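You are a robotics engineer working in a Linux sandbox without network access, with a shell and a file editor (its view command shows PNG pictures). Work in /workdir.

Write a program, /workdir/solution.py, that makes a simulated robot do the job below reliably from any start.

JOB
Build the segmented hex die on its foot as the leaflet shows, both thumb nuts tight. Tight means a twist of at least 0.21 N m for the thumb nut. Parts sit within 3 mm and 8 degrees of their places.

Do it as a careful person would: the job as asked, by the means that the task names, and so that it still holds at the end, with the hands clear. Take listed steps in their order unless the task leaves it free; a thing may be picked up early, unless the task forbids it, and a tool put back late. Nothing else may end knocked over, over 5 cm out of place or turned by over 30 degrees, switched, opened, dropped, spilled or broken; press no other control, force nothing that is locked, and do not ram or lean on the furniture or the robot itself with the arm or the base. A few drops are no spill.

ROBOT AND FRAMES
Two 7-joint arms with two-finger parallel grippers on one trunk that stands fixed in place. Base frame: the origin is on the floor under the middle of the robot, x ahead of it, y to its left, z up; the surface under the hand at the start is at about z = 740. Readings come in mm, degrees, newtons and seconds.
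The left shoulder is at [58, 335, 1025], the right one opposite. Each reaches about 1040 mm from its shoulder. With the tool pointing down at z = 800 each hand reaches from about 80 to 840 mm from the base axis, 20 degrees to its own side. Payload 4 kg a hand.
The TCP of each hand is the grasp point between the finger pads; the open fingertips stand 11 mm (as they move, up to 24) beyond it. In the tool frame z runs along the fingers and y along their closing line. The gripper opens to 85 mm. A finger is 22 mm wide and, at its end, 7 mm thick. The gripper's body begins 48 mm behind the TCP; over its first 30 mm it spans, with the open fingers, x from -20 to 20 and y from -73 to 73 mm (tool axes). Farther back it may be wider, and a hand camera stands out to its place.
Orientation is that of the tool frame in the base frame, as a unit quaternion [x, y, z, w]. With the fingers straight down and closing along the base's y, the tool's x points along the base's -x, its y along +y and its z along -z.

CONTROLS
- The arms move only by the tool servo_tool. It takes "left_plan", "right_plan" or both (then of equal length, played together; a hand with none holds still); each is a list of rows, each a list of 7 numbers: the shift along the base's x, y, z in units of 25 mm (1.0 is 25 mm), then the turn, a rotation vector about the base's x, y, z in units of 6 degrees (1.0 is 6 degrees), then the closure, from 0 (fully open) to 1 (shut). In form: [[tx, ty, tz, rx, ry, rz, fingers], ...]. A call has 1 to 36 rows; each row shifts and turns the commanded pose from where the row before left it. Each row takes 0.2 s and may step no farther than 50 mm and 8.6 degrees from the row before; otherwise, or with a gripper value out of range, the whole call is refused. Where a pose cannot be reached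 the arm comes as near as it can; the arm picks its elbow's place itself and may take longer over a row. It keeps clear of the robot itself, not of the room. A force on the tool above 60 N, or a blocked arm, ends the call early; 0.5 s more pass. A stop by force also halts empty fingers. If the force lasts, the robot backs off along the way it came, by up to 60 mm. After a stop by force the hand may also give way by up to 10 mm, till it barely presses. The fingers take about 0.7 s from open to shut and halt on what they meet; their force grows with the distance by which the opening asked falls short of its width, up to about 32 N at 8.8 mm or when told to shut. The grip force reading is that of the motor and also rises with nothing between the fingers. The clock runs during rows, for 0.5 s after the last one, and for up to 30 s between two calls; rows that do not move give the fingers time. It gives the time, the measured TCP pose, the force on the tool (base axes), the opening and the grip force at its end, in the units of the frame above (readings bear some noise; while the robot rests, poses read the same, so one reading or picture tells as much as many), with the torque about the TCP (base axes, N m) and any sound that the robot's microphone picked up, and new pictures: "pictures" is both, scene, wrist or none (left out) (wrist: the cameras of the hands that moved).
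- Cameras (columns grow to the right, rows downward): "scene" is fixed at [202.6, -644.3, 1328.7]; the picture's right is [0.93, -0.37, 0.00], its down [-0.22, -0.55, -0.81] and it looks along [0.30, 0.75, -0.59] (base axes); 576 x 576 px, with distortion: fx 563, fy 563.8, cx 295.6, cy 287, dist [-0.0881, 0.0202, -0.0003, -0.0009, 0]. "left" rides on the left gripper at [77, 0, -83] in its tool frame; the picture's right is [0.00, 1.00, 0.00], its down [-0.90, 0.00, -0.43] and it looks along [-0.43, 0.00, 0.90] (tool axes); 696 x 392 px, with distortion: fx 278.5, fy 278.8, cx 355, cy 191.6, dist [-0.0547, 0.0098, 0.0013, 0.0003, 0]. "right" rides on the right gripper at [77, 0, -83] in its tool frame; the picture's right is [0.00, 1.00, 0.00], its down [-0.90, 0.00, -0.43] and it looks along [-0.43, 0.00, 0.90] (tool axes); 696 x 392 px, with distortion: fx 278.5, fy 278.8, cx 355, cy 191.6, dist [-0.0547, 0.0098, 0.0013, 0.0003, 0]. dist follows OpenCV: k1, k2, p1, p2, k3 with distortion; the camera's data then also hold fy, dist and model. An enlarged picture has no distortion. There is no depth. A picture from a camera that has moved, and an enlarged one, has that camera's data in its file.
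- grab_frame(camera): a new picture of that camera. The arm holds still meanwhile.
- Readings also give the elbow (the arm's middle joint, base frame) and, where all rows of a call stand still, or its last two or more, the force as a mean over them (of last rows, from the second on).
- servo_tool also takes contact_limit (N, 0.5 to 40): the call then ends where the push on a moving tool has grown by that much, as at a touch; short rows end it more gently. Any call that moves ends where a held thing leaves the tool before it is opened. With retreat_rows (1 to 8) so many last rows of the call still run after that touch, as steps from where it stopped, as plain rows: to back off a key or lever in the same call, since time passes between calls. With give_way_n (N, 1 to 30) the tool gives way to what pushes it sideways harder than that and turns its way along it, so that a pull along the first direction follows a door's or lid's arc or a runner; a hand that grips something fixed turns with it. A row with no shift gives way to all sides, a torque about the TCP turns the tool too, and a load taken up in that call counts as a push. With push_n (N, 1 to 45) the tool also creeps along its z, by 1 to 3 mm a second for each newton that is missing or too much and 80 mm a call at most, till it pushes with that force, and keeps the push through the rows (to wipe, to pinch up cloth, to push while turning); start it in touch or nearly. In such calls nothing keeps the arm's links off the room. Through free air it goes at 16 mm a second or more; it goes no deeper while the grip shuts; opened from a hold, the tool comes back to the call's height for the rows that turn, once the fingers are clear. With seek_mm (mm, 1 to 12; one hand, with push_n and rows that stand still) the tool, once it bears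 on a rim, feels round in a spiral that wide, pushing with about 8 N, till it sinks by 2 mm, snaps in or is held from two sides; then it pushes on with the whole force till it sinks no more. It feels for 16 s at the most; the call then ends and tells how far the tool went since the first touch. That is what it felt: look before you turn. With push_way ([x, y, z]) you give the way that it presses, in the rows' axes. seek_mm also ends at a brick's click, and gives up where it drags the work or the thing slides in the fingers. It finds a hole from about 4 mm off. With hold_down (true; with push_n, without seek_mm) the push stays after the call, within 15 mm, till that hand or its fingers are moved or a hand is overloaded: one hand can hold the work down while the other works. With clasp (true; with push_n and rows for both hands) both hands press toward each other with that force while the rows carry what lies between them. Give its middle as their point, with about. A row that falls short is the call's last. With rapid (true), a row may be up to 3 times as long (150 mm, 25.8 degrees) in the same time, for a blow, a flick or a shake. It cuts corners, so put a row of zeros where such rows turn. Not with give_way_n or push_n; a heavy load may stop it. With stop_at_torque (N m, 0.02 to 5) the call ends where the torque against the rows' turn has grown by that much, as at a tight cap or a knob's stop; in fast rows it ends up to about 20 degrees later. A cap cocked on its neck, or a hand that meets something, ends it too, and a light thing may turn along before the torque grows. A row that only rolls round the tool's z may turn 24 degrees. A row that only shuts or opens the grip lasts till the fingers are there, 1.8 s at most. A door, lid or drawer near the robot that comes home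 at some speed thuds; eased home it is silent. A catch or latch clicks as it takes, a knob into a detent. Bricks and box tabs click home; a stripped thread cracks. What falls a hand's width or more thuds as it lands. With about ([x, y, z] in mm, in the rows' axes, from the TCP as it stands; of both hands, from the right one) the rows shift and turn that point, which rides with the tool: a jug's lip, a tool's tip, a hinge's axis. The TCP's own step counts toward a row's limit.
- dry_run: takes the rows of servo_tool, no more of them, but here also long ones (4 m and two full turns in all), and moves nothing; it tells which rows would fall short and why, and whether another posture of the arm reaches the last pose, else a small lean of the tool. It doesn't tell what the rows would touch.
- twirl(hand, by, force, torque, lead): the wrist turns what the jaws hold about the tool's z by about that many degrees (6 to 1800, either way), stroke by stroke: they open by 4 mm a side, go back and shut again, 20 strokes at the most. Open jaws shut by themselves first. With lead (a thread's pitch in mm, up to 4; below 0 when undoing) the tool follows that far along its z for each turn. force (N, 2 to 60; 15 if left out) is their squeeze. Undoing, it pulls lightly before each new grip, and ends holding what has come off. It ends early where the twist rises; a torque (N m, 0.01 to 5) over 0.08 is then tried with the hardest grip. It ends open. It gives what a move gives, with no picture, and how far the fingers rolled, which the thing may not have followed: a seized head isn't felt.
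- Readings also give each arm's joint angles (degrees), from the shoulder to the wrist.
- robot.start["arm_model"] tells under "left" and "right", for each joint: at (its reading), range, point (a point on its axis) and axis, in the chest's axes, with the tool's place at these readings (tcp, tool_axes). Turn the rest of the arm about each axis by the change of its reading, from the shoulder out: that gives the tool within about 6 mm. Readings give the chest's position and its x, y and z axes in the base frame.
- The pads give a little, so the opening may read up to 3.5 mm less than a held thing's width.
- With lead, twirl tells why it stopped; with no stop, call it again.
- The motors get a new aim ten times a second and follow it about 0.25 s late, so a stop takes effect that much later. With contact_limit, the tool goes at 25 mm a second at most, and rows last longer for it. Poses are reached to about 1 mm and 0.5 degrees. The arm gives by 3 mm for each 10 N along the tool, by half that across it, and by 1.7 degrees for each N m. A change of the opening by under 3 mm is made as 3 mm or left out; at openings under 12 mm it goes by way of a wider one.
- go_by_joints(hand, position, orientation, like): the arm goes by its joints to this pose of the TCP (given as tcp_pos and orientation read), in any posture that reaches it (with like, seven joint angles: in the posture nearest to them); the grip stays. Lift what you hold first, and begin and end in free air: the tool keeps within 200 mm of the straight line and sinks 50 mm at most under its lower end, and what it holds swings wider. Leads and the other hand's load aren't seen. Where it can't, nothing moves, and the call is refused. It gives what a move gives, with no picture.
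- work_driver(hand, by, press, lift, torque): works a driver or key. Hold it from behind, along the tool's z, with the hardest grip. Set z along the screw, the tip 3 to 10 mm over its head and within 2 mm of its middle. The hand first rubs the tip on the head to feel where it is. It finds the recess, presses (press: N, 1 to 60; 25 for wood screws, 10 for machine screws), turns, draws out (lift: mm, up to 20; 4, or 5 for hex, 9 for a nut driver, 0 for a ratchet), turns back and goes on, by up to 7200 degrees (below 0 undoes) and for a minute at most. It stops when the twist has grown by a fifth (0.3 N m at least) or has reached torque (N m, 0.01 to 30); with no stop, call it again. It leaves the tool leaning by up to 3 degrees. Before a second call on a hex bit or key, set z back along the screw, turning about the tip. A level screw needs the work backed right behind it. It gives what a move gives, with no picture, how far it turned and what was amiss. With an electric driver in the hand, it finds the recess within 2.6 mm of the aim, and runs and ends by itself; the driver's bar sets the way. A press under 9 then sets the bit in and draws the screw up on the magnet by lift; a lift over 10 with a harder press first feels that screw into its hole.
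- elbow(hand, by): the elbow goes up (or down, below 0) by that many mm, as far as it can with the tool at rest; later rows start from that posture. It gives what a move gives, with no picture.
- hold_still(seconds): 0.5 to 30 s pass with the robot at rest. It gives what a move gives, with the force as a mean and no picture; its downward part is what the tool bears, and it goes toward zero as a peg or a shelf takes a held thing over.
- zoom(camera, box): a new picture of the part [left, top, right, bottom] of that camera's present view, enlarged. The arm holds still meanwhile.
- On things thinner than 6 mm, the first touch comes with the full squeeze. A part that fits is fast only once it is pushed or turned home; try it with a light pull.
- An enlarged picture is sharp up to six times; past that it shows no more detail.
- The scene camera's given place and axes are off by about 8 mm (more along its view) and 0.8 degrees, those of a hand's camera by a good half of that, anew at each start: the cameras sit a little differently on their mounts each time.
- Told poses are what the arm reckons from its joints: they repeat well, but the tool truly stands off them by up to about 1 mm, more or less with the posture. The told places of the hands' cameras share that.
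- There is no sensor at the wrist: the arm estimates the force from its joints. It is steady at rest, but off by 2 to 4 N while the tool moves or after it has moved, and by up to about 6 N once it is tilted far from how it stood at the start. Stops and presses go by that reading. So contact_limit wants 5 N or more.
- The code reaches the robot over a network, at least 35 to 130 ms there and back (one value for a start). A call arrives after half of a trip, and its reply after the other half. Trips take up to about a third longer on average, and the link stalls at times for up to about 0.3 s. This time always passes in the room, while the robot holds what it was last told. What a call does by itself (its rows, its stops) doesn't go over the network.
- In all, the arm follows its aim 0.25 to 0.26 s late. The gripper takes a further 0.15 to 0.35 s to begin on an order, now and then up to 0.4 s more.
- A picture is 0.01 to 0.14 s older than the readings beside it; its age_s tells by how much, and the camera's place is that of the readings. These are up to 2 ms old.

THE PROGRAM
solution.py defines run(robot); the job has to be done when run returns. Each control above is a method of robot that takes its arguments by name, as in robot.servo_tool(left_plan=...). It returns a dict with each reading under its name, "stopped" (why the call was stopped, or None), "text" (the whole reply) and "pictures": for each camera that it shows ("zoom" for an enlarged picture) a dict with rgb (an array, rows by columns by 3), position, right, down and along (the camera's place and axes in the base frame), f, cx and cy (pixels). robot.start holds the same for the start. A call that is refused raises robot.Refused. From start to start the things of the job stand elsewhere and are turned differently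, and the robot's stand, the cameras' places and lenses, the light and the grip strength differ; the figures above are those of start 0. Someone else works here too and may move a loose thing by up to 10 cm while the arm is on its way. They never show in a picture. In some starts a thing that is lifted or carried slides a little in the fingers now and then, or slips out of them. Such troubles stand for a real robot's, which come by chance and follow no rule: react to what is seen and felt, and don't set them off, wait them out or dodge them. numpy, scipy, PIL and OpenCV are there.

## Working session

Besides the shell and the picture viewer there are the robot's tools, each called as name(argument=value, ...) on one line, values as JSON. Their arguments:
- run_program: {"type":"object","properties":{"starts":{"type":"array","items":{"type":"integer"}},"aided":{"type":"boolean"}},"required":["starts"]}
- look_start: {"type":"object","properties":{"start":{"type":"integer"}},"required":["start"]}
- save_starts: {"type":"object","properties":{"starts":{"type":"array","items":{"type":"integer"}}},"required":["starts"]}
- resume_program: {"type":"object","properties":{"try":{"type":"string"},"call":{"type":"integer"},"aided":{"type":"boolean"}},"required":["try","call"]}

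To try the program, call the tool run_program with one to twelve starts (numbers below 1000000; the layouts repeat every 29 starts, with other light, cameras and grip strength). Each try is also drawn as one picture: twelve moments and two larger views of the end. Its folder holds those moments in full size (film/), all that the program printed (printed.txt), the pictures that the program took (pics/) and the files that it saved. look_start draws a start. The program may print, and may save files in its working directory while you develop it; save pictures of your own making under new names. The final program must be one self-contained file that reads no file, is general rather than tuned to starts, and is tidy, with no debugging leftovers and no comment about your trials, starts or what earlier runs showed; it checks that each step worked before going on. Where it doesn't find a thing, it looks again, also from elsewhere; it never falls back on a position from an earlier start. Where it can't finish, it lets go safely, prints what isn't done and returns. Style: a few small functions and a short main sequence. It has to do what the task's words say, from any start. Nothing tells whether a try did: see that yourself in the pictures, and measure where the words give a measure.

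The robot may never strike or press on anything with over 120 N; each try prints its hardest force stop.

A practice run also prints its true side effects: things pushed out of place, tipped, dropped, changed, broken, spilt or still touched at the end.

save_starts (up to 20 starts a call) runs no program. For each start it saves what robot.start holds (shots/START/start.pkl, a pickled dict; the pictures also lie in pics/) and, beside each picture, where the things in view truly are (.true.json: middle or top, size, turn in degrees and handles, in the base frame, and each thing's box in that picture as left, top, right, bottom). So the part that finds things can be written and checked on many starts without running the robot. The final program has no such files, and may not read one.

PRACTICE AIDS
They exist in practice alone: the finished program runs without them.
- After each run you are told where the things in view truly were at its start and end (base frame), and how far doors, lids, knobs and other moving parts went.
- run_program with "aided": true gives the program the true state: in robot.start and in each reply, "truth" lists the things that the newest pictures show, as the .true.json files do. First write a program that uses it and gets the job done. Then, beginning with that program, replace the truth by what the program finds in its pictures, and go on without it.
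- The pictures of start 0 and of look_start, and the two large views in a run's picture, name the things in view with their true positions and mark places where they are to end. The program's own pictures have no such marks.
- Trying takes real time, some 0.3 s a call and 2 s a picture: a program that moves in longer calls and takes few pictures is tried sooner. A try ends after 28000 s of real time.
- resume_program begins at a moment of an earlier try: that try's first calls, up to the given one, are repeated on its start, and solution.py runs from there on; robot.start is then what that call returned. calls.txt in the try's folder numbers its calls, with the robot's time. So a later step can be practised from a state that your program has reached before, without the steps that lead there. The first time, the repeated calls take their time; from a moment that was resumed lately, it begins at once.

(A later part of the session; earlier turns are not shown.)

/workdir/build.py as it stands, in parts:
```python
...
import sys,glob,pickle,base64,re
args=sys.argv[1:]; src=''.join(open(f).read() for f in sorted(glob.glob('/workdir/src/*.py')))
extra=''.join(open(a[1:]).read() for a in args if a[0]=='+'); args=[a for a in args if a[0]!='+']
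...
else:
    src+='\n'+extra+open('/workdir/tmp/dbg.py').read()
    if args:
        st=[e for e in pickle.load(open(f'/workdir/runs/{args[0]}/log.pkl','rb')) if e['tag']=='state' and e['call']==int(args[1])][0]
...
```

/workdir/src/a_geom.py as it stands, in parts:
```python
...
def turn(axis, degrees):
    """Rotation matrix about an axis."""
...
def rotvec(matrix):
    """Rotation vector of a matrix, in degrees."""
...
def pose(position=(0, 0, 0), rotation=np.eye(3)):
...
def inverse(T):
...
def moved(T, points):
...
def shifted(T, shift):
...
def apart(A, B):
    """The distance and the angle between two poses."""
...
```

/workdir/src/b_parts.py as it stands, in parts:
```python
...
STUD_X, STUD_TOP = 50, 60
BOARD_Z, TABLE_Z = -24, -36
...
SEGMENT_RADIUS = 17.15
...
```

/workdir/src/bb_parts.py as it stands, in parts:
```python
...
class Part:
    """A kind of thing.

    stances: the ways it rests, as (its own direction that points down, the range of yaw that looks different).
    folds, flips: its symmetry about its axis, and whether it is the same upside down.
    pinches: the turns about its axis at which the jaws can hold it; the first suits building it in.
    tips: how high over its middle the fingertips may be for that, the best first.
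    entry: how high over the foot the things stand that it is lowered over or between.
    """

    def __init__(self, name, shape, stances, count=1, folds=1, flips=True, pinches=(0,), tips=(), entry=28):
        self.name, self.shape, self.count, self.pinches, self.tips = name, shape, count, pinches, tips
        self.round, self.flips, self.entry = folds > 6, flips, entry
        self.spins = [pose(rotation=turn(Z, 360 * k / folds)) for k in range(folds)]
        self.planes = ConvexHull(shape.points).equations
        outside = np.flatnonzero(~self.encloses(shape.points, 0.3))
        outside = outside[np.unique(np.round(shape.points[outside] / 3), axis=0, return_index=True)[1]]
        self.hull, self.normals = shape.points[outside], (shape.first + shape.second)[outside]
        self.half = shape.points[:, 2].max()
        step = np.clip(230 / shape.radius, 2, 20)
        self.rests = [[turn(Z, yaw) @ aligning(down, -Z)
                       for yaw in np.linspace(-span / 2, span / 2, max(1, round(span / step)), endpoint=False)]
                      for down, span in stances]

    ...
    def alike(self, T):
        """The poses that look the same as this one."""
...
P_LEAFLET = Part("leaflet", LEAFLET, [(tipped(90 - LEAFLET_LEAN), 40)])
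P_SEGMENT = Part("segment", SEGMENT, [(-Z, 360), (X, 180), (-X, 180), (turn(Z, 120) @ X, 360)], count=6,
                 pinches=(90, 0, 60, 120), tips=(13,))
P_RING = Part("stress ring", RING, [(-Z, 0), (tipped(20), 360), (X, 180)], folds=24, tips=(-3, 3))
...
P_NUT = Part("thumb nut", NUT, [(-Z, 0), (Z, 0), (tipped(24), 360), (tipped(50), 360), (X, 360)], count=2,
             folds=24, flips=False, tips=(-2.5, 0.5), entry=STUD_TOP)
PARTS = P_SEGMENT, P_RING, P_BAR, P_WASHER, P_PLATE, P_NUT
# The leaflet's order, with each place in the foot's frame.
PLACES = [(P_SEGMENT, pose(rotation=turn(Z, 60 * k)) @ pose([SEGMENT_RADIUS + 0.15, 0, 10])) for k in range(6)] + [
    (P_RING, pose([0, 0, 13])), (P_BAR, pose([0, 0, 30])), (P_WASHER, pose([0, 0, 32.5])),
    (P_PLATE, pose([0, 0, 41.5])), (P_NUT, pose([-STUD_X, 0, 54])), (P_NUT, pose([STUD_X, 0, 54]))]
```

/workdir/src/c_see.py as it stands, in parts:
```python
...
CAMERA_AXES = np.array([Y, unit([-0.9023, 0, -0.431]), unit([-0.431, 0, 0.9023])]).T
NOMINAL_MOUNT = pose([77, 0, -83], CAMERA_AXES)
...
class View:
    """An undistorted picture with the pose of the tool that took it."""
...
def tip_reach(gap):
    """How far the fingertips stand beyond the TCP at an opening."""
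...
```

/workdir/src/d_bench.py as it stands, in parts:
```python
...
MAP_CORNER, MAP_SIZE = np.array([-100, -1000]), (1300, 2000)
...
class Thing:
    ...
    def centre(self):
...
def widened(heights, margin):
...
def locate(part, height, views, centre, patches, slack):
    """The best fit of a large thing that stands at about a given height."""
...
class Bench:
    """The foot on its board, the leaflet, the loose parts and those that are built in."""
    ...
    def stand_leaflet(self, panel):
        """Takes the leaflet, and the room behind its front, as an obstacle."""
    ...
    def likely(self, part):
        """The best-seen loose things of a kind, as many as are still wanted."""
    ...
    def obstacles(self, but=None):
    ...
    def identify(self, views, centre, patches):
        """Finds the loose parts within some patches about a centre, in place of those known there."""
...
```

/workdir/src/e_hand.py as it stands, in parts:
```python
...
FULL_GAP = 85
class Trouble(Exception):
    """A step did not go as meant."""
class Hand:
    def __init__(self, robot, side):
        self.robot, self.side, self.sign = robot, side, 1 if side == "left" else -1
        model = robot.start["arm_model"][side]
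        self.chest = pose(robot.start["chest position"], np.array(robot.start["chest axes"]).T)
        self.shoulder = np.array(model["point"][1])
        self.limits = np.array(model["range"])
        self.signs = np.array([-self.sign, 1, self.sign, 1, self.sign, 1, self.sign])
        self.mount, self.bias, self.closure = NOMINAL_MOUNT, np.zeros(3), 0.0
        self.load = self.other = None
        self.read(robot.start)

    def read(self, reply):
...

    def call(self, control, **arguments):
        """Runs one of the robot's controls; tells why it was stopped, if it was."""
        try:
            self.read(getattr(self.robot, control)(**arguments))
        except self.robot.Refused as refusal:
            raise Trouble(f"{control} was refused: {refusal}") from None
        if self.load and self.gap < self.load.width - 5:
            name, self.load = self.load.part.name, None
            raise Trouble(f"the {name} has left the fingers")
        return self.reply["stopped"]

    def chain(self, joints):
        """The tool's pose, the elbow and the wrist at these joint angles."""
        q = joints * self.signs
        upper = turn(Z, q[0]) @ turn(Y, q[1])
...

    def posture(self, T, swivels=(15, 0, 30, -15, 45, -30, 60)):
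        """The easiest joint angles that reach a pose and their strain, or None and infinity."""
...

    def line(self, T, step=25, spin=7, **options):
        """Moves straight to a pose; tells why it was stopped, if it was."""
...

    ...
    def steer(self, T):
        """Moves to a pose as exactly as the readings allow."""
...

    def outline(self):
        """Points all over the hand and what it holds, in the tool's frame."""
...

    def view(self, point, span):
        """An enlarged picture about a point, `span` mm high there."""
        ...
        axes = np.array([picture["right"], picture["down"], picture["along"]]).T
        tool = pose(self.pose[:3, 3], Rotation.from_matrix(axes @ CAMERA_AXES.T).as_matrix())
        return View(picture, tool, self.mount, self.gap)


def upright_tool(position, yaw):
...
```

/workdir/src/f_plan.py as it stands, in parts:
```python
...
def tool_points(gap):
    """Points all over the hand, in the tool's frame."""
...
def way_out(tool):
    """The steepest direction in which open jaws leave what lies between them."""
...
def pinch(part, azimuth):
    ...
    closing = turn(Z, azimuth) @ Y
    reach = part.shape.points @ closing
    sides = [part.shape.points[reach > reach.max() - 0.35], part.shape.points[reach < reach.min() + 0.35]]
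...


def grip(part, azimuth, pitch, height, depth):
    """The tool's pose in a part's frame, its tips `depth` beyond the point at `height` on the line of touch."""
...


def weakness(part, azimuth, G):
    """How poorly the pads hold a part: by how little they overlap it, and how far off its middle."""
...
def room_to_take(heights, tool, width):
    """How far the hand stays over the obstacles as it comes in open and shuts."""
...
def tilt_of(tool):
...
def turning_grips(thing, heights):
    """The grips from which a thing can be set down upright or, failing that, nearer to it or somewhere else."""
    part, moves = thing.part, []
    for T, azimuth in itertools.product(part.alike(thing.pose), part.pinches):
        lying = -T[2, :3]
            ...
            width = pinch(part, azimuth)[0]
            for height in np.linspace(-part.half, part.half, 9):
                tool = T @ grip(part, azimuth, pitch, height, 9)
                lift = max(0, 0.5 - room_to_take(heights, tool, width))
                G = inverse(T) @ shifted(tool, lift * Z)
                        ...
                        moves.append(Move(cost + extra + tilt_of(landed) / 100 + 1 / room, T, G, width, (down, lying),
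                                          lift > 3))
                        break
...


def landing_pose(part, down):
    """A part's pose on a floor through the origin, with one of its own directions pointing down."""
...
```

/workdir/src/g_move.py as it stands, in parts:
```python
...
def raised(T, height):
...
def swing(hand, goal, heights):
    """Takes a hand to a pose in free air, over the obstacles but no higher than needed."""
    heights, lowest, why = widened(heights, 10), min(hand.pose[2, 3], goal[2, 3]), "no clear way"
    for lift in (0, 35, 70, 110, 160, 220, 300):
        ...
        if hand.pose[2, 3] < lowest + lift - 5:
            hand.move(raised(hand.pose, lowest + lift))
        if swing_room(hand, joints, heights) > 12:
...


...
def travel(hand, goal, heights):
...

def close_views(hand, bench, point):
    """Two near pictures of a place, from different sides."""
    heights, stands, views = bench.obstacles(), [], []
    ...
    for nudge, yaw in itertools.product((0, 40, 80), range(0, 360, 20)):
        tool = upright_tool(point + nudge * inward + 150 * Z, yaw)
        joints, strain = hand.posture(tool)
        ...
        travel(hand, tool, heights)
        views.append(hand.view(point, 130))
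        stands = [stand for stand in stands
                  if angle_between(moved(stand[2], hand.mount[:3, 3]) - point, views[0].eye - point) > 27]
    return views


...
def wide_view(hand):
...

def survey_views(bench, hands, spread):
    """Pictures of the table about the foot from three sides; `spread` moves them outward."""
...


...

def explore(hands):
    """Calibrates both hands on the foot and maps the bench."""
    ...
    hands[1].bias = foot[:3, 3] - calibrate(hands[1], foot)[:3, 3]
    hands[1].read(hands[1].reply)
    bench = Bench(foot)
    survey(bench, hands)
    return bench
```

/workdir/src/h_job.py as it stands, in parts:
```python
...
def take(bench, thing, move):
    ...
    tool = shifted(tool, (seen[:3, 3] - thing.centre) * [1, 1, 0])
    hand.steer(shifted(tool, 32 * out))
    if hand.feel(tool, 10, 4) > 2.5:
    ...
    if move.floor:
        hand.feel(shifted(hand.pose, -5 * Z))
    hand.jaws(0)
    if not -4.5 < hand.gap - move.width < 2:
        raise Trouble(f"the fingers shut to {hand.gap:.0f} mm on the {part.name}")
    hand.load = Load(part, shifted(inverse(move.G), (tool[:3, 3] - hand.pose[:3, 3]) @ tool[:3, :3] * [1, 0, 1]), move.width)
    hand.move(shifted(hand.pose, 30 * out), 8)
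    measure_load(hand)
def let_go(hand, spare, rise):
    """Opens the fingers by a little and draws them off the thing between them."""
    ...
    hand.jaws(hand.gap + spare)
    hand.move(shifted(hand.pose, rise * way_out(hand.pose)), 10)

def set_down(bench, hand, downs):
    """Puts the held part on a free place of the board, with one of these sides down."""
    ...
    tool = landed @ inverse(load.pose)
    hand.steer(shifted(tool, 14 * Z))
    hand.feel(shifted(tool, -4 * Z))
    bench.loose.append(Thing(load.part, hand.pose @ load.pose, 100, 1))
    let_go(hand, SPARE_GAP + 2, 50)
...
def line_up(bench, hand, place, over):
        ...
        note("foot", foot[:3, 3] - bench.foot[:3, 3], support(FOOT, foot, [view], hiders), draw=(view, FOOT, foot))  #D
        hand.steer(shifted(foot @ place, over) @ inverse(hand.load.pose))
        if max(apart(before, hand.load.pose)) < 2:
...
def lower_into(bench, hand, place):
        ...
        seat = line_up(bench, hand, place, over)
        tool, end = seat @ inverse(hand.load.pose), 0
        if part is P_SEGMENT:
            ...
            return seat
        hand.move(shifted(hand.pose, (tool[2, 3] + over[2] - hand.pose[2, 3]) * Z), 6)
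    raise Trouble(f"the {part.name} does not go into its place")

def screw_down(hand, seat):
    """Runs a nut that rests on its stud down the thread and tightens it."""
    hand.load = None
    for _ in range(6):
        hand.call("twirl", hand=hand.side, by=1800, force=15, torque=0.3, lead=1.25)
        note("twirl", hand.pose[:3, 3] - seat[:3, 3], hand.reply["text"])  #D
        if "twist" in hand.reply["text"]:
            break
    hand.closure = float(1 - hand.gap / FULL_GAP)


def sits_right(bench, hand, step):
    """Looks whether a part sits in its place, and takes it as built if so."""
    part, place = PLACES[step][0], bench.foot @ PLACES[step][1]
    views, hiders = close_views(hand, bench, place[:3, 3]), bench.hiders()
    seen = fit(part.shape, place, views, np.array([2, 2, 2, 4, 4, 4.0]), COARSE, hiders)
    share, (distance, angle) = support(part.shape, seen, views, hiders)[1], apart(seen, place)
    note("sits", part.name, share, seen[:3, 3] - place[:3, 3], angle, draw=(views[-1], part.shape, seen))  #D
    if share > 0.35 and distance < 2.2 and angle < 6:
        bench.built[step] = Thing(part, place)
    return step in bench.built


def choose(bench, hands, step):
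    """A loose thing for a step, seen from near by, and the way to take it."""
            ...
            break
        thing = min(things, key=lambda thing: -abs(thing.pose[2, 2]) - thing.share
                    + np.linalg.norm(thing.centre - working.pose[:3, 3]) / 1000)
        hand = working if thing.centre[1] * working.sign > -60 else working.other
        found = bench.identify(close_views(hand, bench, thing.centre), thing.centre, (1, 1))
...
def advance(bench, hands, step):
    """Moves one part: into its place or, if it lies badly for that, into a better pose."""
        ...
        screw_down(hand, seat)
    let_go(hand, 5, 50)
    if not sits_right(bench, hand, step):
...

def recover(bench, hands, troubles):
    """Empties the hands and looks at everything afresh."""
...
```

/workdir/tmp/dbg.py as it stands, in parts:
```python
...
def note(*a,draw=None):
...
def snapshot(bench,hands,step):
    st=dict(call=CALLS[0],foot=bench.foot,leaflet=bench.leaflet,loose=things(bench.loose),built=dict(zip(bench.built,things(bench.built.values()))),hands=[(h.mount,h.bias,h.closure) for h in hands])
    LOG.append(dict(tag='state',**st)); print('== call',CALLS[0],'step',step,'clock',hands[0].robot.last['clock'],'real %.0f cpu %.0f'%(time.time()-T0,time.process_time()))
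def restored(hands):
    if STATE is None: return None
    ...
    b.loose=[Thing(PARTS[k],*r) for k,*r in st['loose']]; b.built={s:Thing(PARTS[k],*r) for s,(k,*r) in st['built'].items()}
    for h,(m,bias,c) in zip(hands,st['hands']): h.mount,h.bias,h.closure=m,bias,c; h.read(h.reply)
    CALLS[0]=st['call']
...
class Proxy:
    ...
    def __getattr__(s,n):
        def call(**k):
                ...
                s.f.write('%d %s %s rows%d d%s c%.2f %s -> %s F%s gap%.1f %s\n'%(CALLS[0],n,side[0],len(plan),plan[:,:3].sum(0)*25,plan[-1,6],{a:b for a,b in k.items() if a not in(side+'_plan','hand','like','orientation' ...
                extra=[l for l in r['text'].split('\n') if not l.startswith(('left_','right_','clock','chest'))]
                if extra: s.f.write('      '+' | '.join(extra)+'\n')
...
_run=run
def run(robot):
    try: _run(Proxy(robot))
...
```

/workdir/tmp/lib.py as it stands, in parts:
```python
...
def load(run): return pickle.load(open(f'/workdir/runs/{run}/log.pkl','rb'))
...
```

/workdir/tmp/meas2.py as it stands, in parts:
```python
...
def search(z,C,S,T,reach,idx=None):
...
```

View /workdir/tmp/a.png

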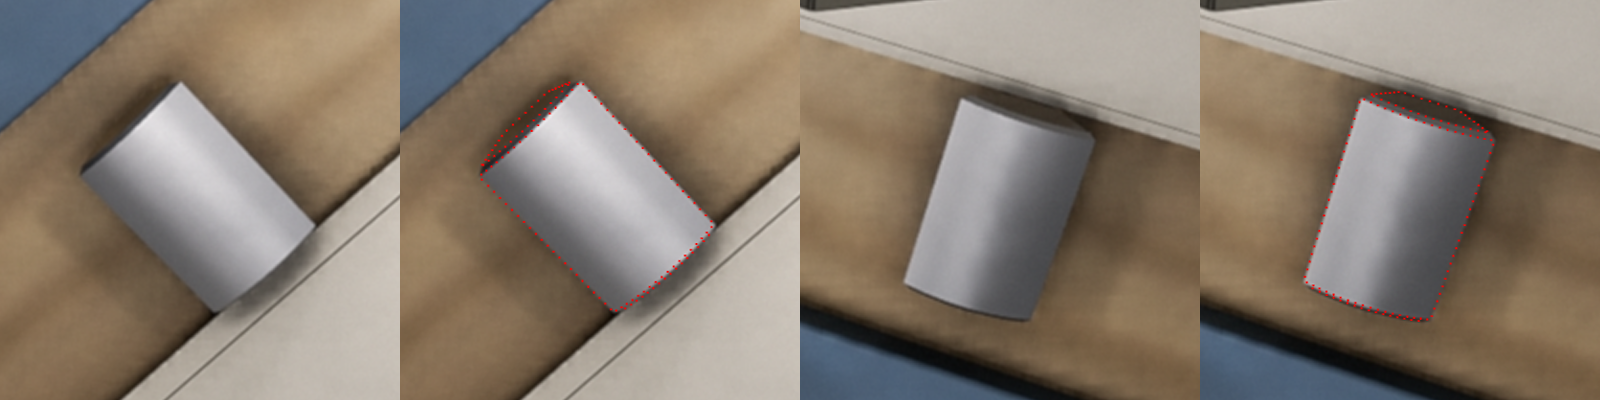

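```bash
cd /workdir; python - <<'EOF'
def sub(p,a,b,n=1):
    p='/workdir/src/'+p; s=open(p).read(); assert s.count(a)>=1,(p,a); open(p,'w').write(s.replace(a,b))
def between(p,a,b,new):
    p='/workdir/src/'+p; s=open(p).read(); i=s.index(a); j=s.index(b,i) if b else len(s); open(p,'w').write(s[:i]+new+s[j:])
sub('e_hand.py','''        self.load = self.other = None
        self.read(robot.start)
''','''        self.load, self.other, self.offsets = None, None, []
        self.read(robot.start)
        self.aim = self.pose
''')
between('e_hand.py','    def call(','    def chain(','''    def call(self, control, goal, **arguments):
        """Runs a control that should bring the tool to a goal; tells why it was stopped, if it was."""
        try:
            self.read(getattr(self.robot, control)(**arguments))
        except self.robot.Refused as refusal:
            raise Trouble(f"{control} was refused: {refusal}") from None
        self.aim = self.pose if self.reply["stopped"] or max(apart(goal, self.pose)) > 5 else goal
        if self.load and self.gap < self.load.width - 5:
            name, self.load = self.load.part.name, None
            raise Trouble(f"the {name} has left the fingers")
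        return self.reply["stopped"]

''')
between('e_hand.py','    def line(','    def outline(','''    def line(self, T, step=25, **options):
        """Moves straight to a pose; tells why it was stopped, if it was."""
        shift, rotation = T[:3, 3] - self.aim[:3, 3], rotvec(T[:3, :3] @ self.aim[:3, :3].T)
        count = int(np.clip(np.ceil(max(np.linalg.norm(shift) / step, np.linalg.norm(rotation) / 7)), 1, 36))
        row = [*map(float, shift / count / 25), *map(float, rotation / count / 6), self.closure]
        return self.call("servo_tool", T, **{self.side + "_plan": [row] * count}, **options)

    def move(self, T, step=25):
        """Moves straight through free air."""
        stopped = self.line(T, step)
        if stopped:
            raise Trouble(f"the {self.side} hand was stopped: {stopped}")

    def feel(self, T, limit=6, step=2):
        """Moves gently toward a pose, till it meets something; tells how far it fell short."""
        self.line(T, step, contact_limit=limit)
        return apart(T, self.pose)[0]

    def roll(self, degrees, step=24, **options):
        """Turns the tool about its own z; tells why it was stopped, if it was."""
        count = int(np.ceil(abs(degrees) / step))
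        row = [0, 0, 0, *map(float, self.aim[:3, 2] * degrees / count / 6), self.closure]
        return self.call("servo_tool", self.aim @ pose(rotation=turn(Z, degrees)),
                         **{self.side + "_plan": [row] * count}, **options)

    def jump(self, T, joints):
        stopped = self.call("go_by_joints", T, hand=self.side, position=(T[:3, 3] - self.bias).tolist(),
                            orientation=Rotation.from_matrix(T[:3, :3]).as_quat().tolist(), like=joints.tolist())
        if stopped:
            raise Trouble(f"the {self.side} arm was stopped: {stopped}")

    def jaws(self, gap):
        closure = float(np.clip(1 - gap / FULL_GAP, 0, 1))
        if closure != self.closure:
            self.closure = closure
            self.line(self.aim)

''')
sub('e_hand.py','''        tool = pose(self.pose[:3, 3], Rotation.from_matrix(axes @ CAMERA_AXES.T).as_matrix())
        return View(picture, tool, self.mount, self.gap)
''','''        rotation = Rotation.from_matrix(axes @ CAMERA_AXES.T).as_matrix()
        told = self.bias + picture["position"] - rotation @ NOMINAL_MOUNT[:3, 3]
        self.offsets.append(self.pose[:3, 3] - told)
        return View(picture, pose(told + np.mean(self.offsets[:8], 0), rotation), self.mount, self.gap)
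''')
sub('g_move.py','raised(hand.pose, lowest + lift)','raised(hand.aim, lowest + lift)')
sub('g_move.py',''', "no clear way"''','')
sub('g_move.py','heights, lowest, why =','heights, lowest =')
sub('g_move.py','''    hands[1].read(hands[1].reply)
''','''    hands[1].aim = shifted(hands[1].aim, hands[1].bias)
''')
between('g_move.py','def survey_views(','def explore(','''def find_leaflet(bench, hand):
    """Marks the leaflet as an obstacle."""
    middle, views = bench.foot[:3, 3], []
    for aside in (100, -100, 0):
        tool = upright_tool(middle + [-60, aside * hand.sign, 320], 20 * hand.sign)
        if hand.posture(tool)[0] is not None:
            travel(hand, tool, bench.fixed)
            views.append(wide_view(hand))
        if len(views) > 1:
            leaflet = locate(P_LEAFLET, middle[2] + TABLE_Z + 5, views, middle + [270, 0, 100], (3, 7), [10, 10, 2, 1, 1, 5])
            note("leaflet", leaflet.share, leaflet.pose is not None and leaflet.centre)  #D
            if leaflet.share > 0.5:
                return bench.stand_leaflet(leaflet.pose)


def survey(bench, hands, spread=0):
    """Looks for the loose parts from three sides with each hand; `spread` widens the search."""
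    middle, views = bench.foot[:3, 3], []
    for hand in sorted(hands, key=lambda hand: abs(hand.pose[1, 3])):
        hand.jaws(FULL_GAP)
        for ahead, aside, yaw in ((-53, 50, 0), (-53, 310, 0), (53, 200, 180)):
            stands = [upright_tool(middle + [ahead + nudge, (aside + spread) * hand.sign, rise], yaw * hand.sign)
                      for rise in (340, 300) for nudge in (0, -60, 60)]
            tool = next((tool for tool in stands if hand.posture(tool)[0] is not None), None)
            if tool is not None:
                travel(hand, tool, bench.obstacles())
                views += [hand.view(middle + [x, (175 + spread) * hand.sign, -15], 250 + spread / 2)
                          for x in (-100 - spread / 4, 100 + spread / 4)]
    bench.identify(views, middle - 20 * Z, (6 + spread // 70, 11 + spread // 30))
    note("survey", [(t.part.name[-3:], t.share, np.round(t.centre).astype(int)) for t in bench.loose])  #D


''')
sub('g_move.py','''    survey(bench, hands)
    return bench''','''    find_leaflet(bench, hands[1])
    survey(bench, hands)
    return bench''')
sub('g_move.py','''def close_views(hand, bench, point):
    """Two near pictures of a place, from different sides."""''','''def close_views(hand, bench, point, span=130):
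    """Two near pictures of a place, from different sides."""''')
sub('g_move.py','point + nudge * inward + 150 * Z, yaw)','point + nudge * inward + (85 + span / 2) * Z, yaw)')
sub('g_move.py','hand.view(point, 130))','hand.view(point, span))')
sub('g_move.py','views[0].eye - point) > 27]','views[0].eye - point) > 7000 / (130 + span)]')
sub('bb_parts.py','tips=(13,)','tips=(13.8,)')
sub('h_job.py','hand.steer(shifted(tool, 32 * out))','hand.move(shifted(tool, 30 * out))')
sub('h_job.py','hand.feel(shifted(hand.pose, -5 * Z))','hand.feel(shifted(hand.aim, -5 * Z))')
sub('h_job.py','hand.move(shifted(hand.pose, 30 * out), 8)','hand.move(shifted(hand.aim, 45 * out), 8)')
sub('h_job.py','hand.move(shifted(hand.pose, rise * way_out(hand.pose)), 10)','hand.move(shifted(hand.aim, rise * way_out(hand.aim)), 10)')
sub('h_job.py','hand.steer(shifted(tool, 14 * Z))','hand.move(shifted(tool, 12 * Z))')
sub('h_job.py','hand.steer(shifted(foot @ place, over)','hand.move(shifted(foot @ place, over)')
sub('h_job.py','hand.move(shifted(hand.pose, (tool[2, 3] + over[2] - hand.pose[2, 3]) * Z), 6)','hand.move(raised(hand.aim, tool[2, 3] + over[2]), 6)')
between('h_job.py','        tool, end = seat @','        hand.move(raised(hand.aim','''        tool = seat @ inverse(hand.load.pose)
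        if part is not P_SEGMENT or (hand.feel(shifted(tool, aside + 10 * Z), 8, 4) < 2
                                     and hand.feel(shifted(tool, 10 * Z), 8, 1) < 2):
            hand.feel(shifted(tool, -3 * Z), 7, 1 if part is P_SEGMENT else 2)
        note("lowered", part.name, hand.pose[:3, 3] - tool[:3, 3], "tips", hand.pose[2, 3] - tip_reach(hand.gap) - bench.foot[2, 3])  #D
        if hand.pose[2, 3] - tool[2, 3] < part.fall + 1.5:
            return seat
''')
sub('bb_parts.py','''lowered over or between.
''','''lowered over or between.
    fall: how high over its seat it may be let go.
''')
sub('bb_parts.py','tips=(), entry=28):','tips=(), entry=28, fall=0):')
sub('bb_parts.py','self.round, self.flips, self.entry = folds > 6, flips, entry','self.round, self.flips, self.entry, self.fall = folds > 6, flips, entry, fall')
sub('bb_parts.py','tips=(13.8,)','tips=(13.8,), fall=4.5')
sub('bb_parts.py','tips=(-2.5, 0.5), entry=STUD_TOP','tips=(-2.5, 0.5), entry=STUD_TOP, fall=9')
sub('bb_parts.py','pose([SEGMENT_RADIUS + 0.15, 0, 10])) for k in range(6)] + [','pose([SEGMENT_RADIUS + 0.15, 0, 10])) for k in (0, 2, 4, 1, 3, 5)] + [')
sub('h_job.py','let_go(hand, 5, 50)','let_go(hand, 3.2 if thing.part is P_SEGMENT else 6, 50)')
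sub('h_job.py','if share > 0.35 and distance < 2.2 and angle < 6:','if share > 0.35 and distance < 3.5 and angle < 11:')
between('h_job.py','def screw_down(','def sits_right(','''def screw_down(hand, seat):
    """Runs a nut that rests on its stud down the thread and tightens it."""
    height = (hand.pose @ hand.load.pose)[2, 3]
    hand.load = None
    for stroke in range(10):
        hand.jaws(36)
        yaw = np.degrees(np.arctan2(-hand.aim[1, 0], -hand.aim[0, 0]))
        hand.move(upright_tool([*seat[:2, 3], max(height, seat[2, 3] + 0.6) - 2 + tip_reach(27.4)], yaw))
        hand.roll(-160 - hand.joints[6] * hand.sign)
        hand.jaws(0)
        hand.line(shifted(hand.aim, -0.8 * Z))
        for k in range(3):
            r = hand.reply; s = hand.side + "_"
            note("nut", stroke, hand.pose[:3, 3] - seat[:3, 3], r[s + "contact_force"], r[s + "torque"], r[s + "finger_gap"], r[s + "finger_force"], hand.joints[6], r["stopped"], [(t["centre"], t.get("turn")) for t in r.get("truth") or [] if t["name"] == "thumb nut" and np.linalg.norm(t["centre"] - seat[:3, 3]) < 20])
            hand.roll(107, **(dict(pictures="wrist") if k == 2 and stroke > 3 else {}))
        r = hand.reply
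        note("nut end", stroke, hand.pose[:3, 3] - seat[:3, 3], r[s + "contact_force"], r[s + "torque"], r[s + "finger_gap"], r[s + "finger_force"], hand.joints[6], r["stopped"], [t for t in r.get("truth") or [] if t["name"] == "thumb nut" and np.linalg.norm(t["centre"] - seat[:3, 3]) < 20])
        height -= 1.25 * 321 / 360


''')
between('h_job.py','def recover(','def run(','''def recover(bench, hands):
    """Empties the hands and looks afresh at the place where the trouble was."""
    hand = min(hands, key=lambda hand: abs(hand.pose[1, 3]))
    point = np.r_[moved(hand.pose, 25 * Z)[:2], bench.foot[2, 3] - 15]
    if hand.load:
        return set_down(bench, hand, [-Z])
    if hand.pose[2, 3] < bench.foot[2, 3] + 90:
        let_go(hand, 6, 60)
    found = bench.identify(close_views(hand, bench, point, 240), point, (3, 3))
    note("around", [(t.part.name[-3:], t.share, np.round(t.centre).astype(int)) for t in found])  #D


def assemble(bench, hands):
    troubles = 0
    while len(bench.built) < len(PLACES) and troubles < 6:
        step = min(set(range(len(PLACES))) - set(bench.built))
        step = snapshot(bench, hands, step)  #D
        try:
            if not bench.likely(PLACES[step][0]):
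                survey(bench, hands, 50 * (troubles % 3))
            advance(bench, hands, step)
        except Trouble as trouble:
            print(f"Trying again: {trouble}.")
            troubles += 1
            recover(bench, hands)


''')
sub('g_move.py','''    heights, lowest = widened(heights, 10)''','''    heights, lowest = widened(heights, 10)''')
EOF
python - <<'EOF'
s=open('/workdir/tmp/dbg.py').read()
s=s.replace("def restored(hands):","""    if time.time()-T0>CAP: raise SystemError('time cap')
    return ORDER(bench,hands,step)
def ORDER(bench,hands,step): return step
CAP=2000
def restored(hands):""")
s=s.replace("hands=[(h.mount,h.bias,h.closure) for h in hands]","hands=[(h.mount,h.bias,h.closure,h.aim,h.offsets[:8]) for h in hands]")
s=s.replace("for h,(m,bias,c) in zip(hands,st['hands']): h.mount,h.bias,h.closure=m,bias,c; h.read(h.reply)","for h,r in zip(hands,st['hands']): h.mount,h.bias,h.closure,h.aim,h.offsets=r; h.read(h.reply)")
s=s.replace("if not l.startswith(('left_','right_','clock','chest'))","if not l.startswith(('left_','right_','clock','chest','stopped')) and 'joints allow' not in l")
open('/workdir/tmp/dbg.py','w').write(s)
s=open('/workdir/build.py').read()
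s=s.replace("'\\n'+extra+open('/workdir/tmp/dbg.py').read()","'\\n'+open('/workdir/tmp/dbg.py').read()+extra")
open('/workdir/build.py','w').write(s)
EOF
python tmp/t9.py 0 5 8 12 2>&1 | cut -c1-220
```

```text
0 13 ['thumb nut 0.47 [690.06  42.82 749.51]']
   segment [  67.75 -318.28  -29.2 ] down[ 1.   -0.08 -0.01] right cost 14.8 tilt 20 w 23.7 -> down [-0. -0. -1.] land [ -44.12 -277.11    8.16] axis [-0.47  0.81 -0.34] tip [ 2.68 -0.    6.  ] 0.7s
   stress ring [  1.57 298.11 -13.27] down[-0.36  0.03 -0.93] left cost 1.7 tilt 21 w 59.0 0.1s
5 14 ['stress ring 0.59 [634.21 189.33 782.4 ]', 'thumb nut 0.49 [768.9   40.62 751.35]']
   segment [  60.53 -316.68  -29.21] down[1.   0.08 0.01] right cost 14.8 tilt 19 w 23.7 -> down [-0. -0. -1.] land [ -36.   -259.71    8.2 ] axis [ 0.    0.94 -0.34] tip [2.72 0.   6.03] 0.7s
   stress ring [-144.24  200.98  -14.67] down[-0.3   0.01 -0.95] right cost 0.7 tilt 17 w 59.0 0.2s
   hex bar [-166.41 -166.85  -26.3 ] down[1.   0.01 0.  ] right cost 12.6 tilt 30 w 23.1 -> down [-0. -0. -1.] land [ -72.   -217.01   13.44] axis [ 0.    0.87 -0.5 ] tip [-3.69  0.   -4.51] 0.8s
   thumb nut [ 139.45 -166.45  -23.36] down[-0.84  0.01 -0.54] right cost 13.6 tilt 8 w 27.4 -> down [-0. -0. -1.] land [108.   -33.27  -1.81] axis [ 0.    0.91 -0.42] tip [-8.16  0.    4.2 ] 0.7s
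8 14 ['washer 0.45 [453.71 -89.11 775.12]', 'washer 0.45 [405.39 -84.22 784.22]']
   segment [ 154.67 -153.48  -29.06] down[ 1.   -0.09 -0.01] right cost 14.8 tilt 20 w 23.7 -> down [-0. -0. -1.] land [  90.   -179.84    8.03] axis [ 0.    0.94 -0.34] tip [ 2.59 -0.    5.87] 0.6s
   NO PLAN segment [ 615.22 -147.4   748.68] [ 0.48 -0.87 -0.  ]
   thumb nut [-162.83  168.47  -27.65] down[ 0.01 -0.01  1.  ] right cost 16.5 tilt 1 w 27.4 -> down [-0.02 -0.01  1.  ] land [-107.64  179.98    4.87] axis [-0.02  0.   -1.  ] tip [0. 0. 3.] 3.0s
   thumb nut [-98.34 304.78 -21.58] down[ 1.   -0.08 -0.01] left cost 15.9 tilt 49 w 27.4 -> down [-0. -0. -1.] land [-101.44  251.36    3.26] axis [-0.32 -0.56 -0.77] tip [-2.08 -0.    1.15] 0.6s
12 13 ['thumb nut 0.52 [648.82 -25.96 753.34]']
   segment [-153.79 -156.64  -28.94] down[ 1.   -0.08  0.01] right cost 14.5 tilt 25 w 23.7 -> down [-0. -0. -1.] land [  63.88 -137.11    0.23] axis [-0.45  0.78 -0.42] tip [ 1.88  0.   -3.86] 0.9s
   segment [-159.93   33.81  -25.96] down[-0.5   0.87 -0.  ] right cost 16.3 tilt 40 w 17.9 -> down [-0. -0. -1.] land [ -73.26 -139.91   17.23] axis [-0.77  0.   -0.64] tip [-0.78  1.55  7.73] 0.6s
   hex bar [  27.52 -327.61  -26.4 ] down[ 1.    0.   -0.01] right cost 12.4 tilt 50 w 23.1 -> down [-0. -0. -1.] land [  61.35 -192.72   17.44] axis [-0.32  0.56 -0.77] tip [ 0.67  0.   -6.87] 0.7s
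   thumb nut [-143.8   239.01  -23.82] down[-0.71 -0.05 -0.7 ] right cost 12.8 tilt 1 w 27.4 -> down [-0. -0. -1.] land [-11.53 248.8    4.88] axis [-0.35  0.61 -0.71] tip [-3.79  0.    4.17] 0.9s
```

```bash
cd /workdir; python - <<'EOF'
exec(open('tmp/lib.py').read())
MO=pickle.load(open('tmp/mounts.pkl','rb')); st=8; F=MO[st,'right'][1]; B=Bench(F)
lp,ls=pickle.load(open(f'tmp/bench{st}.pkl','rb')); B.stand_leaflet(lp); B.loose=[Thing(PARTS[k],*r) for k,*r in ls]
t=[t for t in B.likely(P_NUT) if t.pose[2,2]<-.5][0]; h=widened(B.obstacles(t),2)
ms=turning_grips(t,h); print(len(ms))
for m in ms[:3]+[m for m in ms if abs(m.downs[0][2])<.5][:5]: print(m.cost,m.downs[0],tilt_of(m.T@m.G),moved(m.G,[0,0,tip_reach(m.width)]),weakness(P_NUT,0,m.G))
G=grip(P_NUT,0,140,3,5); print(tilt_of(t.pose@G))
for d in (X,-X): L=landing_pose(P_NUT,d)@G; print(tilt_of(L),moved(L,tool_points(27.4))[:,2].min())
t=[t for t in B.likely(P_SEGMENT) if abs(t.centre[0]-615)<3][0]; h=widened(B.obstacles(t),2); print(t.pose)
c=np.rint(t.centre[:2]-MAP_CORNER).astype(int); print((h[c[0]-40:c[0]+41:5,c[1]-40:c[1]+41:5]-F[2,3]-TABLE_Z).astype(int))
print(len(turning_grips(t,h)))
EOF
```

```text
2096
6.18189423197013 [-0.02  0.    1.  ] 1.001917524979985 [0. 0. 3.] 1.9626030932806187
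6.181894231970143 [ 0.02 -0.    1.  ] 1.001917524979985 [0. 0. 3.] 1.962603093280637
6.184003062167565 [0.02 0.   1.  ] 0.9795812647858276 [-0. -0.  3.] 1.962603093280637
40.681835410929615
130.0 -272.2283699039649
49.999999999999986 2.0455096948136955
[[  -0.37   -0.21    0.91  615.22]
 [  -0.79   -0.44   -0.42 -147.4 ]
 [   0.48   -0.87   -0.    748.68]
 [   0.      0.      0.      1.  ]]
[[12 12 12 12 12 12 12 12 12 12 12 12 12 12 12 12 12]
 [12 12 12 12 12 12 12 12 12 12 12 12 12 12 12 12 12]
 [12 12 12 12 12 12 12 12 12 12 12 12 12 12 12 12 12]
 [ 0  0  0  0  0  0  0  0  0  0  0  0  0  0  0  0  0]
 [ 0  0  0  0  0  0  0  0  0  0  0  0  0  0  0  0  0]
 [ 0  0  0  0  0  0  0  0  0  0  0  0  0  0  0  0  0]
 [ 0  0  0  0  0  0  0  0  0  0  0  0  0  0  0  0  0]
 [ 0  0  0  0  0  0  0  0  0  0  0  0  0  0  0  0  0]
 [ 0  0  0  0  0  0  0  0  0  0  0  0  0  0  0  0  0]
 [ 0  0  0  0  0  0  0  0  0  0  0  0  0  0  0  0  0]
 [ 0  0  0  0  0  0  0  0  0  0  0  0  0  0  0  0  0]
 [ 0  0  0  0  0  0  0  0  0  0  0  0  0  0  0  0  0]
 [ 9  9  9  7  7  7  7  7  7  7  7  6  6  6  6  6  6]
 [18 18 18 16 16 16 16 16 16 16 16 14 14 14 14 14 14]
 [26 26 26 25 25 25 25 25 25 25 25 23 23 23 23 23 23]
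 [35 35 35 33 33 33 33 33 33 33 33 32 32 32 32 32 32]
 [44 44 44 42 42 42 42 42 42 42 42 40 40 40 40 40 40]]
0
```

```bash
cd /workdir; cat > tmp/ed.py <<'EOF'
def sub(p,a,b):
    p='/workdir/src/'+p; s=open(p).read(); assert s.count(a)>=1,(p,a); open(p,'w').write(s.replace(a,b))
def between(p,a,b,new):
    p='/workdir/src/'+p; s=open(p).read(); i=s.index(a); j=s.index(b,i) if b else len(s); open(p,'w').write(s[:i]+new+s[j:])
EOF
python - <<'EOF'
exec(open('/workdir/tmp/ed.py').read())
between('f_plan.py','    reach = part.shape.points @ closing','def grip(','''    shape, sides, extremes = part.shape, [], []
    for way in (closing, -closing):
        short = (shape.points @ way).max() - shape.points @ way
        facing = np.maximum(shape.first @ way, shape.second @ way) > 0.96
        sides.append(shape.points[(short < 0.35) | facing & (short < 1.6) & (not part.round)])
        extremes.append(shape.points[short < 0.35].mean(0))
    return round(float(np.ptp(shape.points @ closing)), 1), sides, sum(extremes) / 2 * [1, 1, 0]


''')
sub('f_plan.py','''            for height in np.linspace(-part.half, part.half, 9):
                tool = T @ grip(part, azimuth, pitch, height, 9)
''','''            for height, depth in itertools.product(np.linspace(-part.half, part.half, 3 if part.round else 9), (9, 5)):
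                tool = T @ grip(part, azimuth, pitch, height, depth)
''')
sub('f_plan.py','''    for T, azimuth in itertools.product(part.alike(thing.pose), part.pinches):''','''    for T, azimuth in itertools.product(part.alike(thing.pose)[::1 + part.round], part.pinches):''')
sub('f_plan.py','lift > 3))','room_to_take(heights, shifted(tool, lift * Z), width) < 0.6 and weakness(part, azimuth, G) > 1.9))')
sub('h_job.py','''        thing = min(things, key=lambda thing: -abs(thing.pose[2, 2]) - thing.share
                    + np.linalg.norm(thing.centre - working.pose[:3, 3]) / 1000)
''','''        thing = min(things, key=lambda thing: bother(thing, working))
''')
sub('h_job.py','def choose(','''def bother(thing, hand):
    """Ranks things: upright, well seen and near ones come first."""
    return np.linalg.norm(thing.centre - hand.pose[:3, 3]) / 1000 - abs(thing.pose[2, 2]) - thing.share


def choose(''')
sub('h_job.py','''    if not -4.5 < hand.gap''','''    note("gripped", hand.gap, move.width, hand.pose[:3, 3] - tool[:3, 3], tilt_of(tool))  #D
    if not -4.5 < hand.gap''')
sub('h_job.py','''    bench.loose.append(Thing(load''','''    note("landed", hand.pose[:3, 3] - tool[:3, 3], landed[:3, 3], tilt_of(tool))  #D
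    bench.loose.append(Thing(load''')
EOF
python tmp/t9.py 1 4 8 12 2>&1 | cut -c1-220
cat > tmp/x1.py <<'EOF'
CAP=800; MODE=[]
def bother(thing,hand): return abs(thing.pose[2,2])*(thing.part.flips or thing.pose[2,2]>0)-thing.share
def ORDER(bench,hands,step):
    bad=[t for p in PARTS for t in bench.likely(p) if t.share>.5 and (abs(t.pose[2,2]) if p.flips else t.pose[2,2])<.77]
    if not MODE: MODE.append(bool(bad))
    if bad: return [k for k in range(12) if PLACES[k][0] is bad[0].part and k not in bench.built][0]
    if MODE[0]: return step
    if 10 in bench.built: raise SystemError('done')
    return min({9,10}-set(bench.built))
EOF
python build.py +tmp/x1.py
```

```text
1 12 []
   segment [160.44  -2.12 -28.82] down[-1.    0.01 -0.01] right cost 12.7 tilt 24 w 23.7 -> down [-0. -0. -1.] land [ 10.35 182.08   1.97] axis [-0.45  0.78 -0.42] tip [-0.94  0.   -2.11] 1.1s
   segment [-155.08 -261.16  -27.6 ] down[-1.    0.03 -0.01] right cost 12.8 tilt 46 w 23.7 -> down [-0. -0. -1.] land [ -93.48 -251.61    4.48] axis [-0.61 -0.35 -0.71] tip [-0.11 -0.   -6.4 ] 1.2s
   thumb nut [-140.13  135.62  -26.16] down[-0.37 -0.01 -0.93] right cost 1.9 tilt 22 w 27.4 0.1s
4 12 []
   segment [  28.09 -321.82  -27.11] down[-0.49  0.87 -0.  ] right cost 12.6 tilt 50 w 17.9 -> down [-0. -0. -1.] land [  43.85 -273.41    5.6 ] axis [-0.32  0.56 -0.77] tip [ 0.1   0.01 -6.87] 1.2s
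   thumb nut [-146.18  209.85  -21.57] down[ 1.   -0.01  0.  ] right cost 13.3 tilt 30 w 27.4 -> down [-0. -0. -1.] land [-99.93 246.02   1.32] axis [-0.43  0.75 -0.5 ] tip [-4.33 -0.    5.5 ] 0.6s
8 14 ['washer 0.45 [453.71 -89.11 775.12]', 'washer 0.45 [405.39 -84.22 784.22]']
   segment [ 154.67 -153.48  -29.06] down[ 1.   -0.09 -0.01] right cost 14.8 tilt 20 w 23.7 -> down [-0. -0. -1.] land [  90.   -179.84    8.03] axis [ 0.    0.94 -0.34] tip [ 2.59 -0.    5.87] 0.8s
   segment [160.81 -58.41 -27.52] down[-0.48  0.87  0.  ] right cost 16.0 tilt 5 w 17.9 -> down [-0.48  0.87  0.  ] land [ 106.37 -199.56    5.49] axis [ 0.08 -0.03 -1.  ] tip [-1.51  2.81  0.42] 0.8s
   thumb nut [-162.83  168.47  -27.65] down[ 0.01 -0.01  1.  ] right cost 15.5 tilt 44 w 27.4 -> down [-1.  0.  0.] land [-122.37  208.3     3.  ] axis [ 0.61 -0.35 -0.71] tip [-3.4   0.    0.12] 1.4s
   thumb nut [-98.34 304.78 -21.58] down[ 1.   -0.08 -0.01] left cost 15.7 tilt 49 w 27.4 -> down [-0. -0. -1.] land [-102.01  250.38    6.28] axis [-0.32 -0.56 -0.77] tip [ 3.21 -0.    4.17] 0.6s
12 13 ['thumb nut 0.52 [648.82 -25.96 753.34]']
   segment [-153.79 -156.64  -28.94] down[ 1.   -0.08  0.01] right cost 14.5 tilt 25 w 23.7 -> down [-0. -0. -1.] land [  63.88 -137.11    0.23] axis [-0.45  0.78 -0.42] tip [ 1.88  0.   -3.86] 1.2s
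   segment [-159.93   33.81  -25.96] down[-0.5   0.87 -0.  ] right cost 12.6 tilt 45 w 17.9 -> down [-0. -0. -1.] land [ -74.72 -139.91    4.7 ] axis [-0.71  0.   -0.71] tip [-0.8   1.58 -6.35] 1.1s
   hex bar [  27.52 -327.61  -26.4 ] down[ 1.    0.   -0.01] right cost 12.4 tilt 50 w 23.1 -> down [-0. -0. -1.] land [  61.35 -192.72   17.44] axis [-0.32  0.56 -0.77] tip [ 0.67  0.   -6.87] 1.1s
   thumb nut [-143.8   239.01  -23.82] down[-0.71 -0.05 -0.7 ] right cost 12.8 tilt 1 w 27.4 -> down [-0. -0. -1.] land [-11.53 248.8    4.88] axis [-0.35  0.61 -0.71] tip [-3.79  0.    4.17] 0.6s
1501 lines
```

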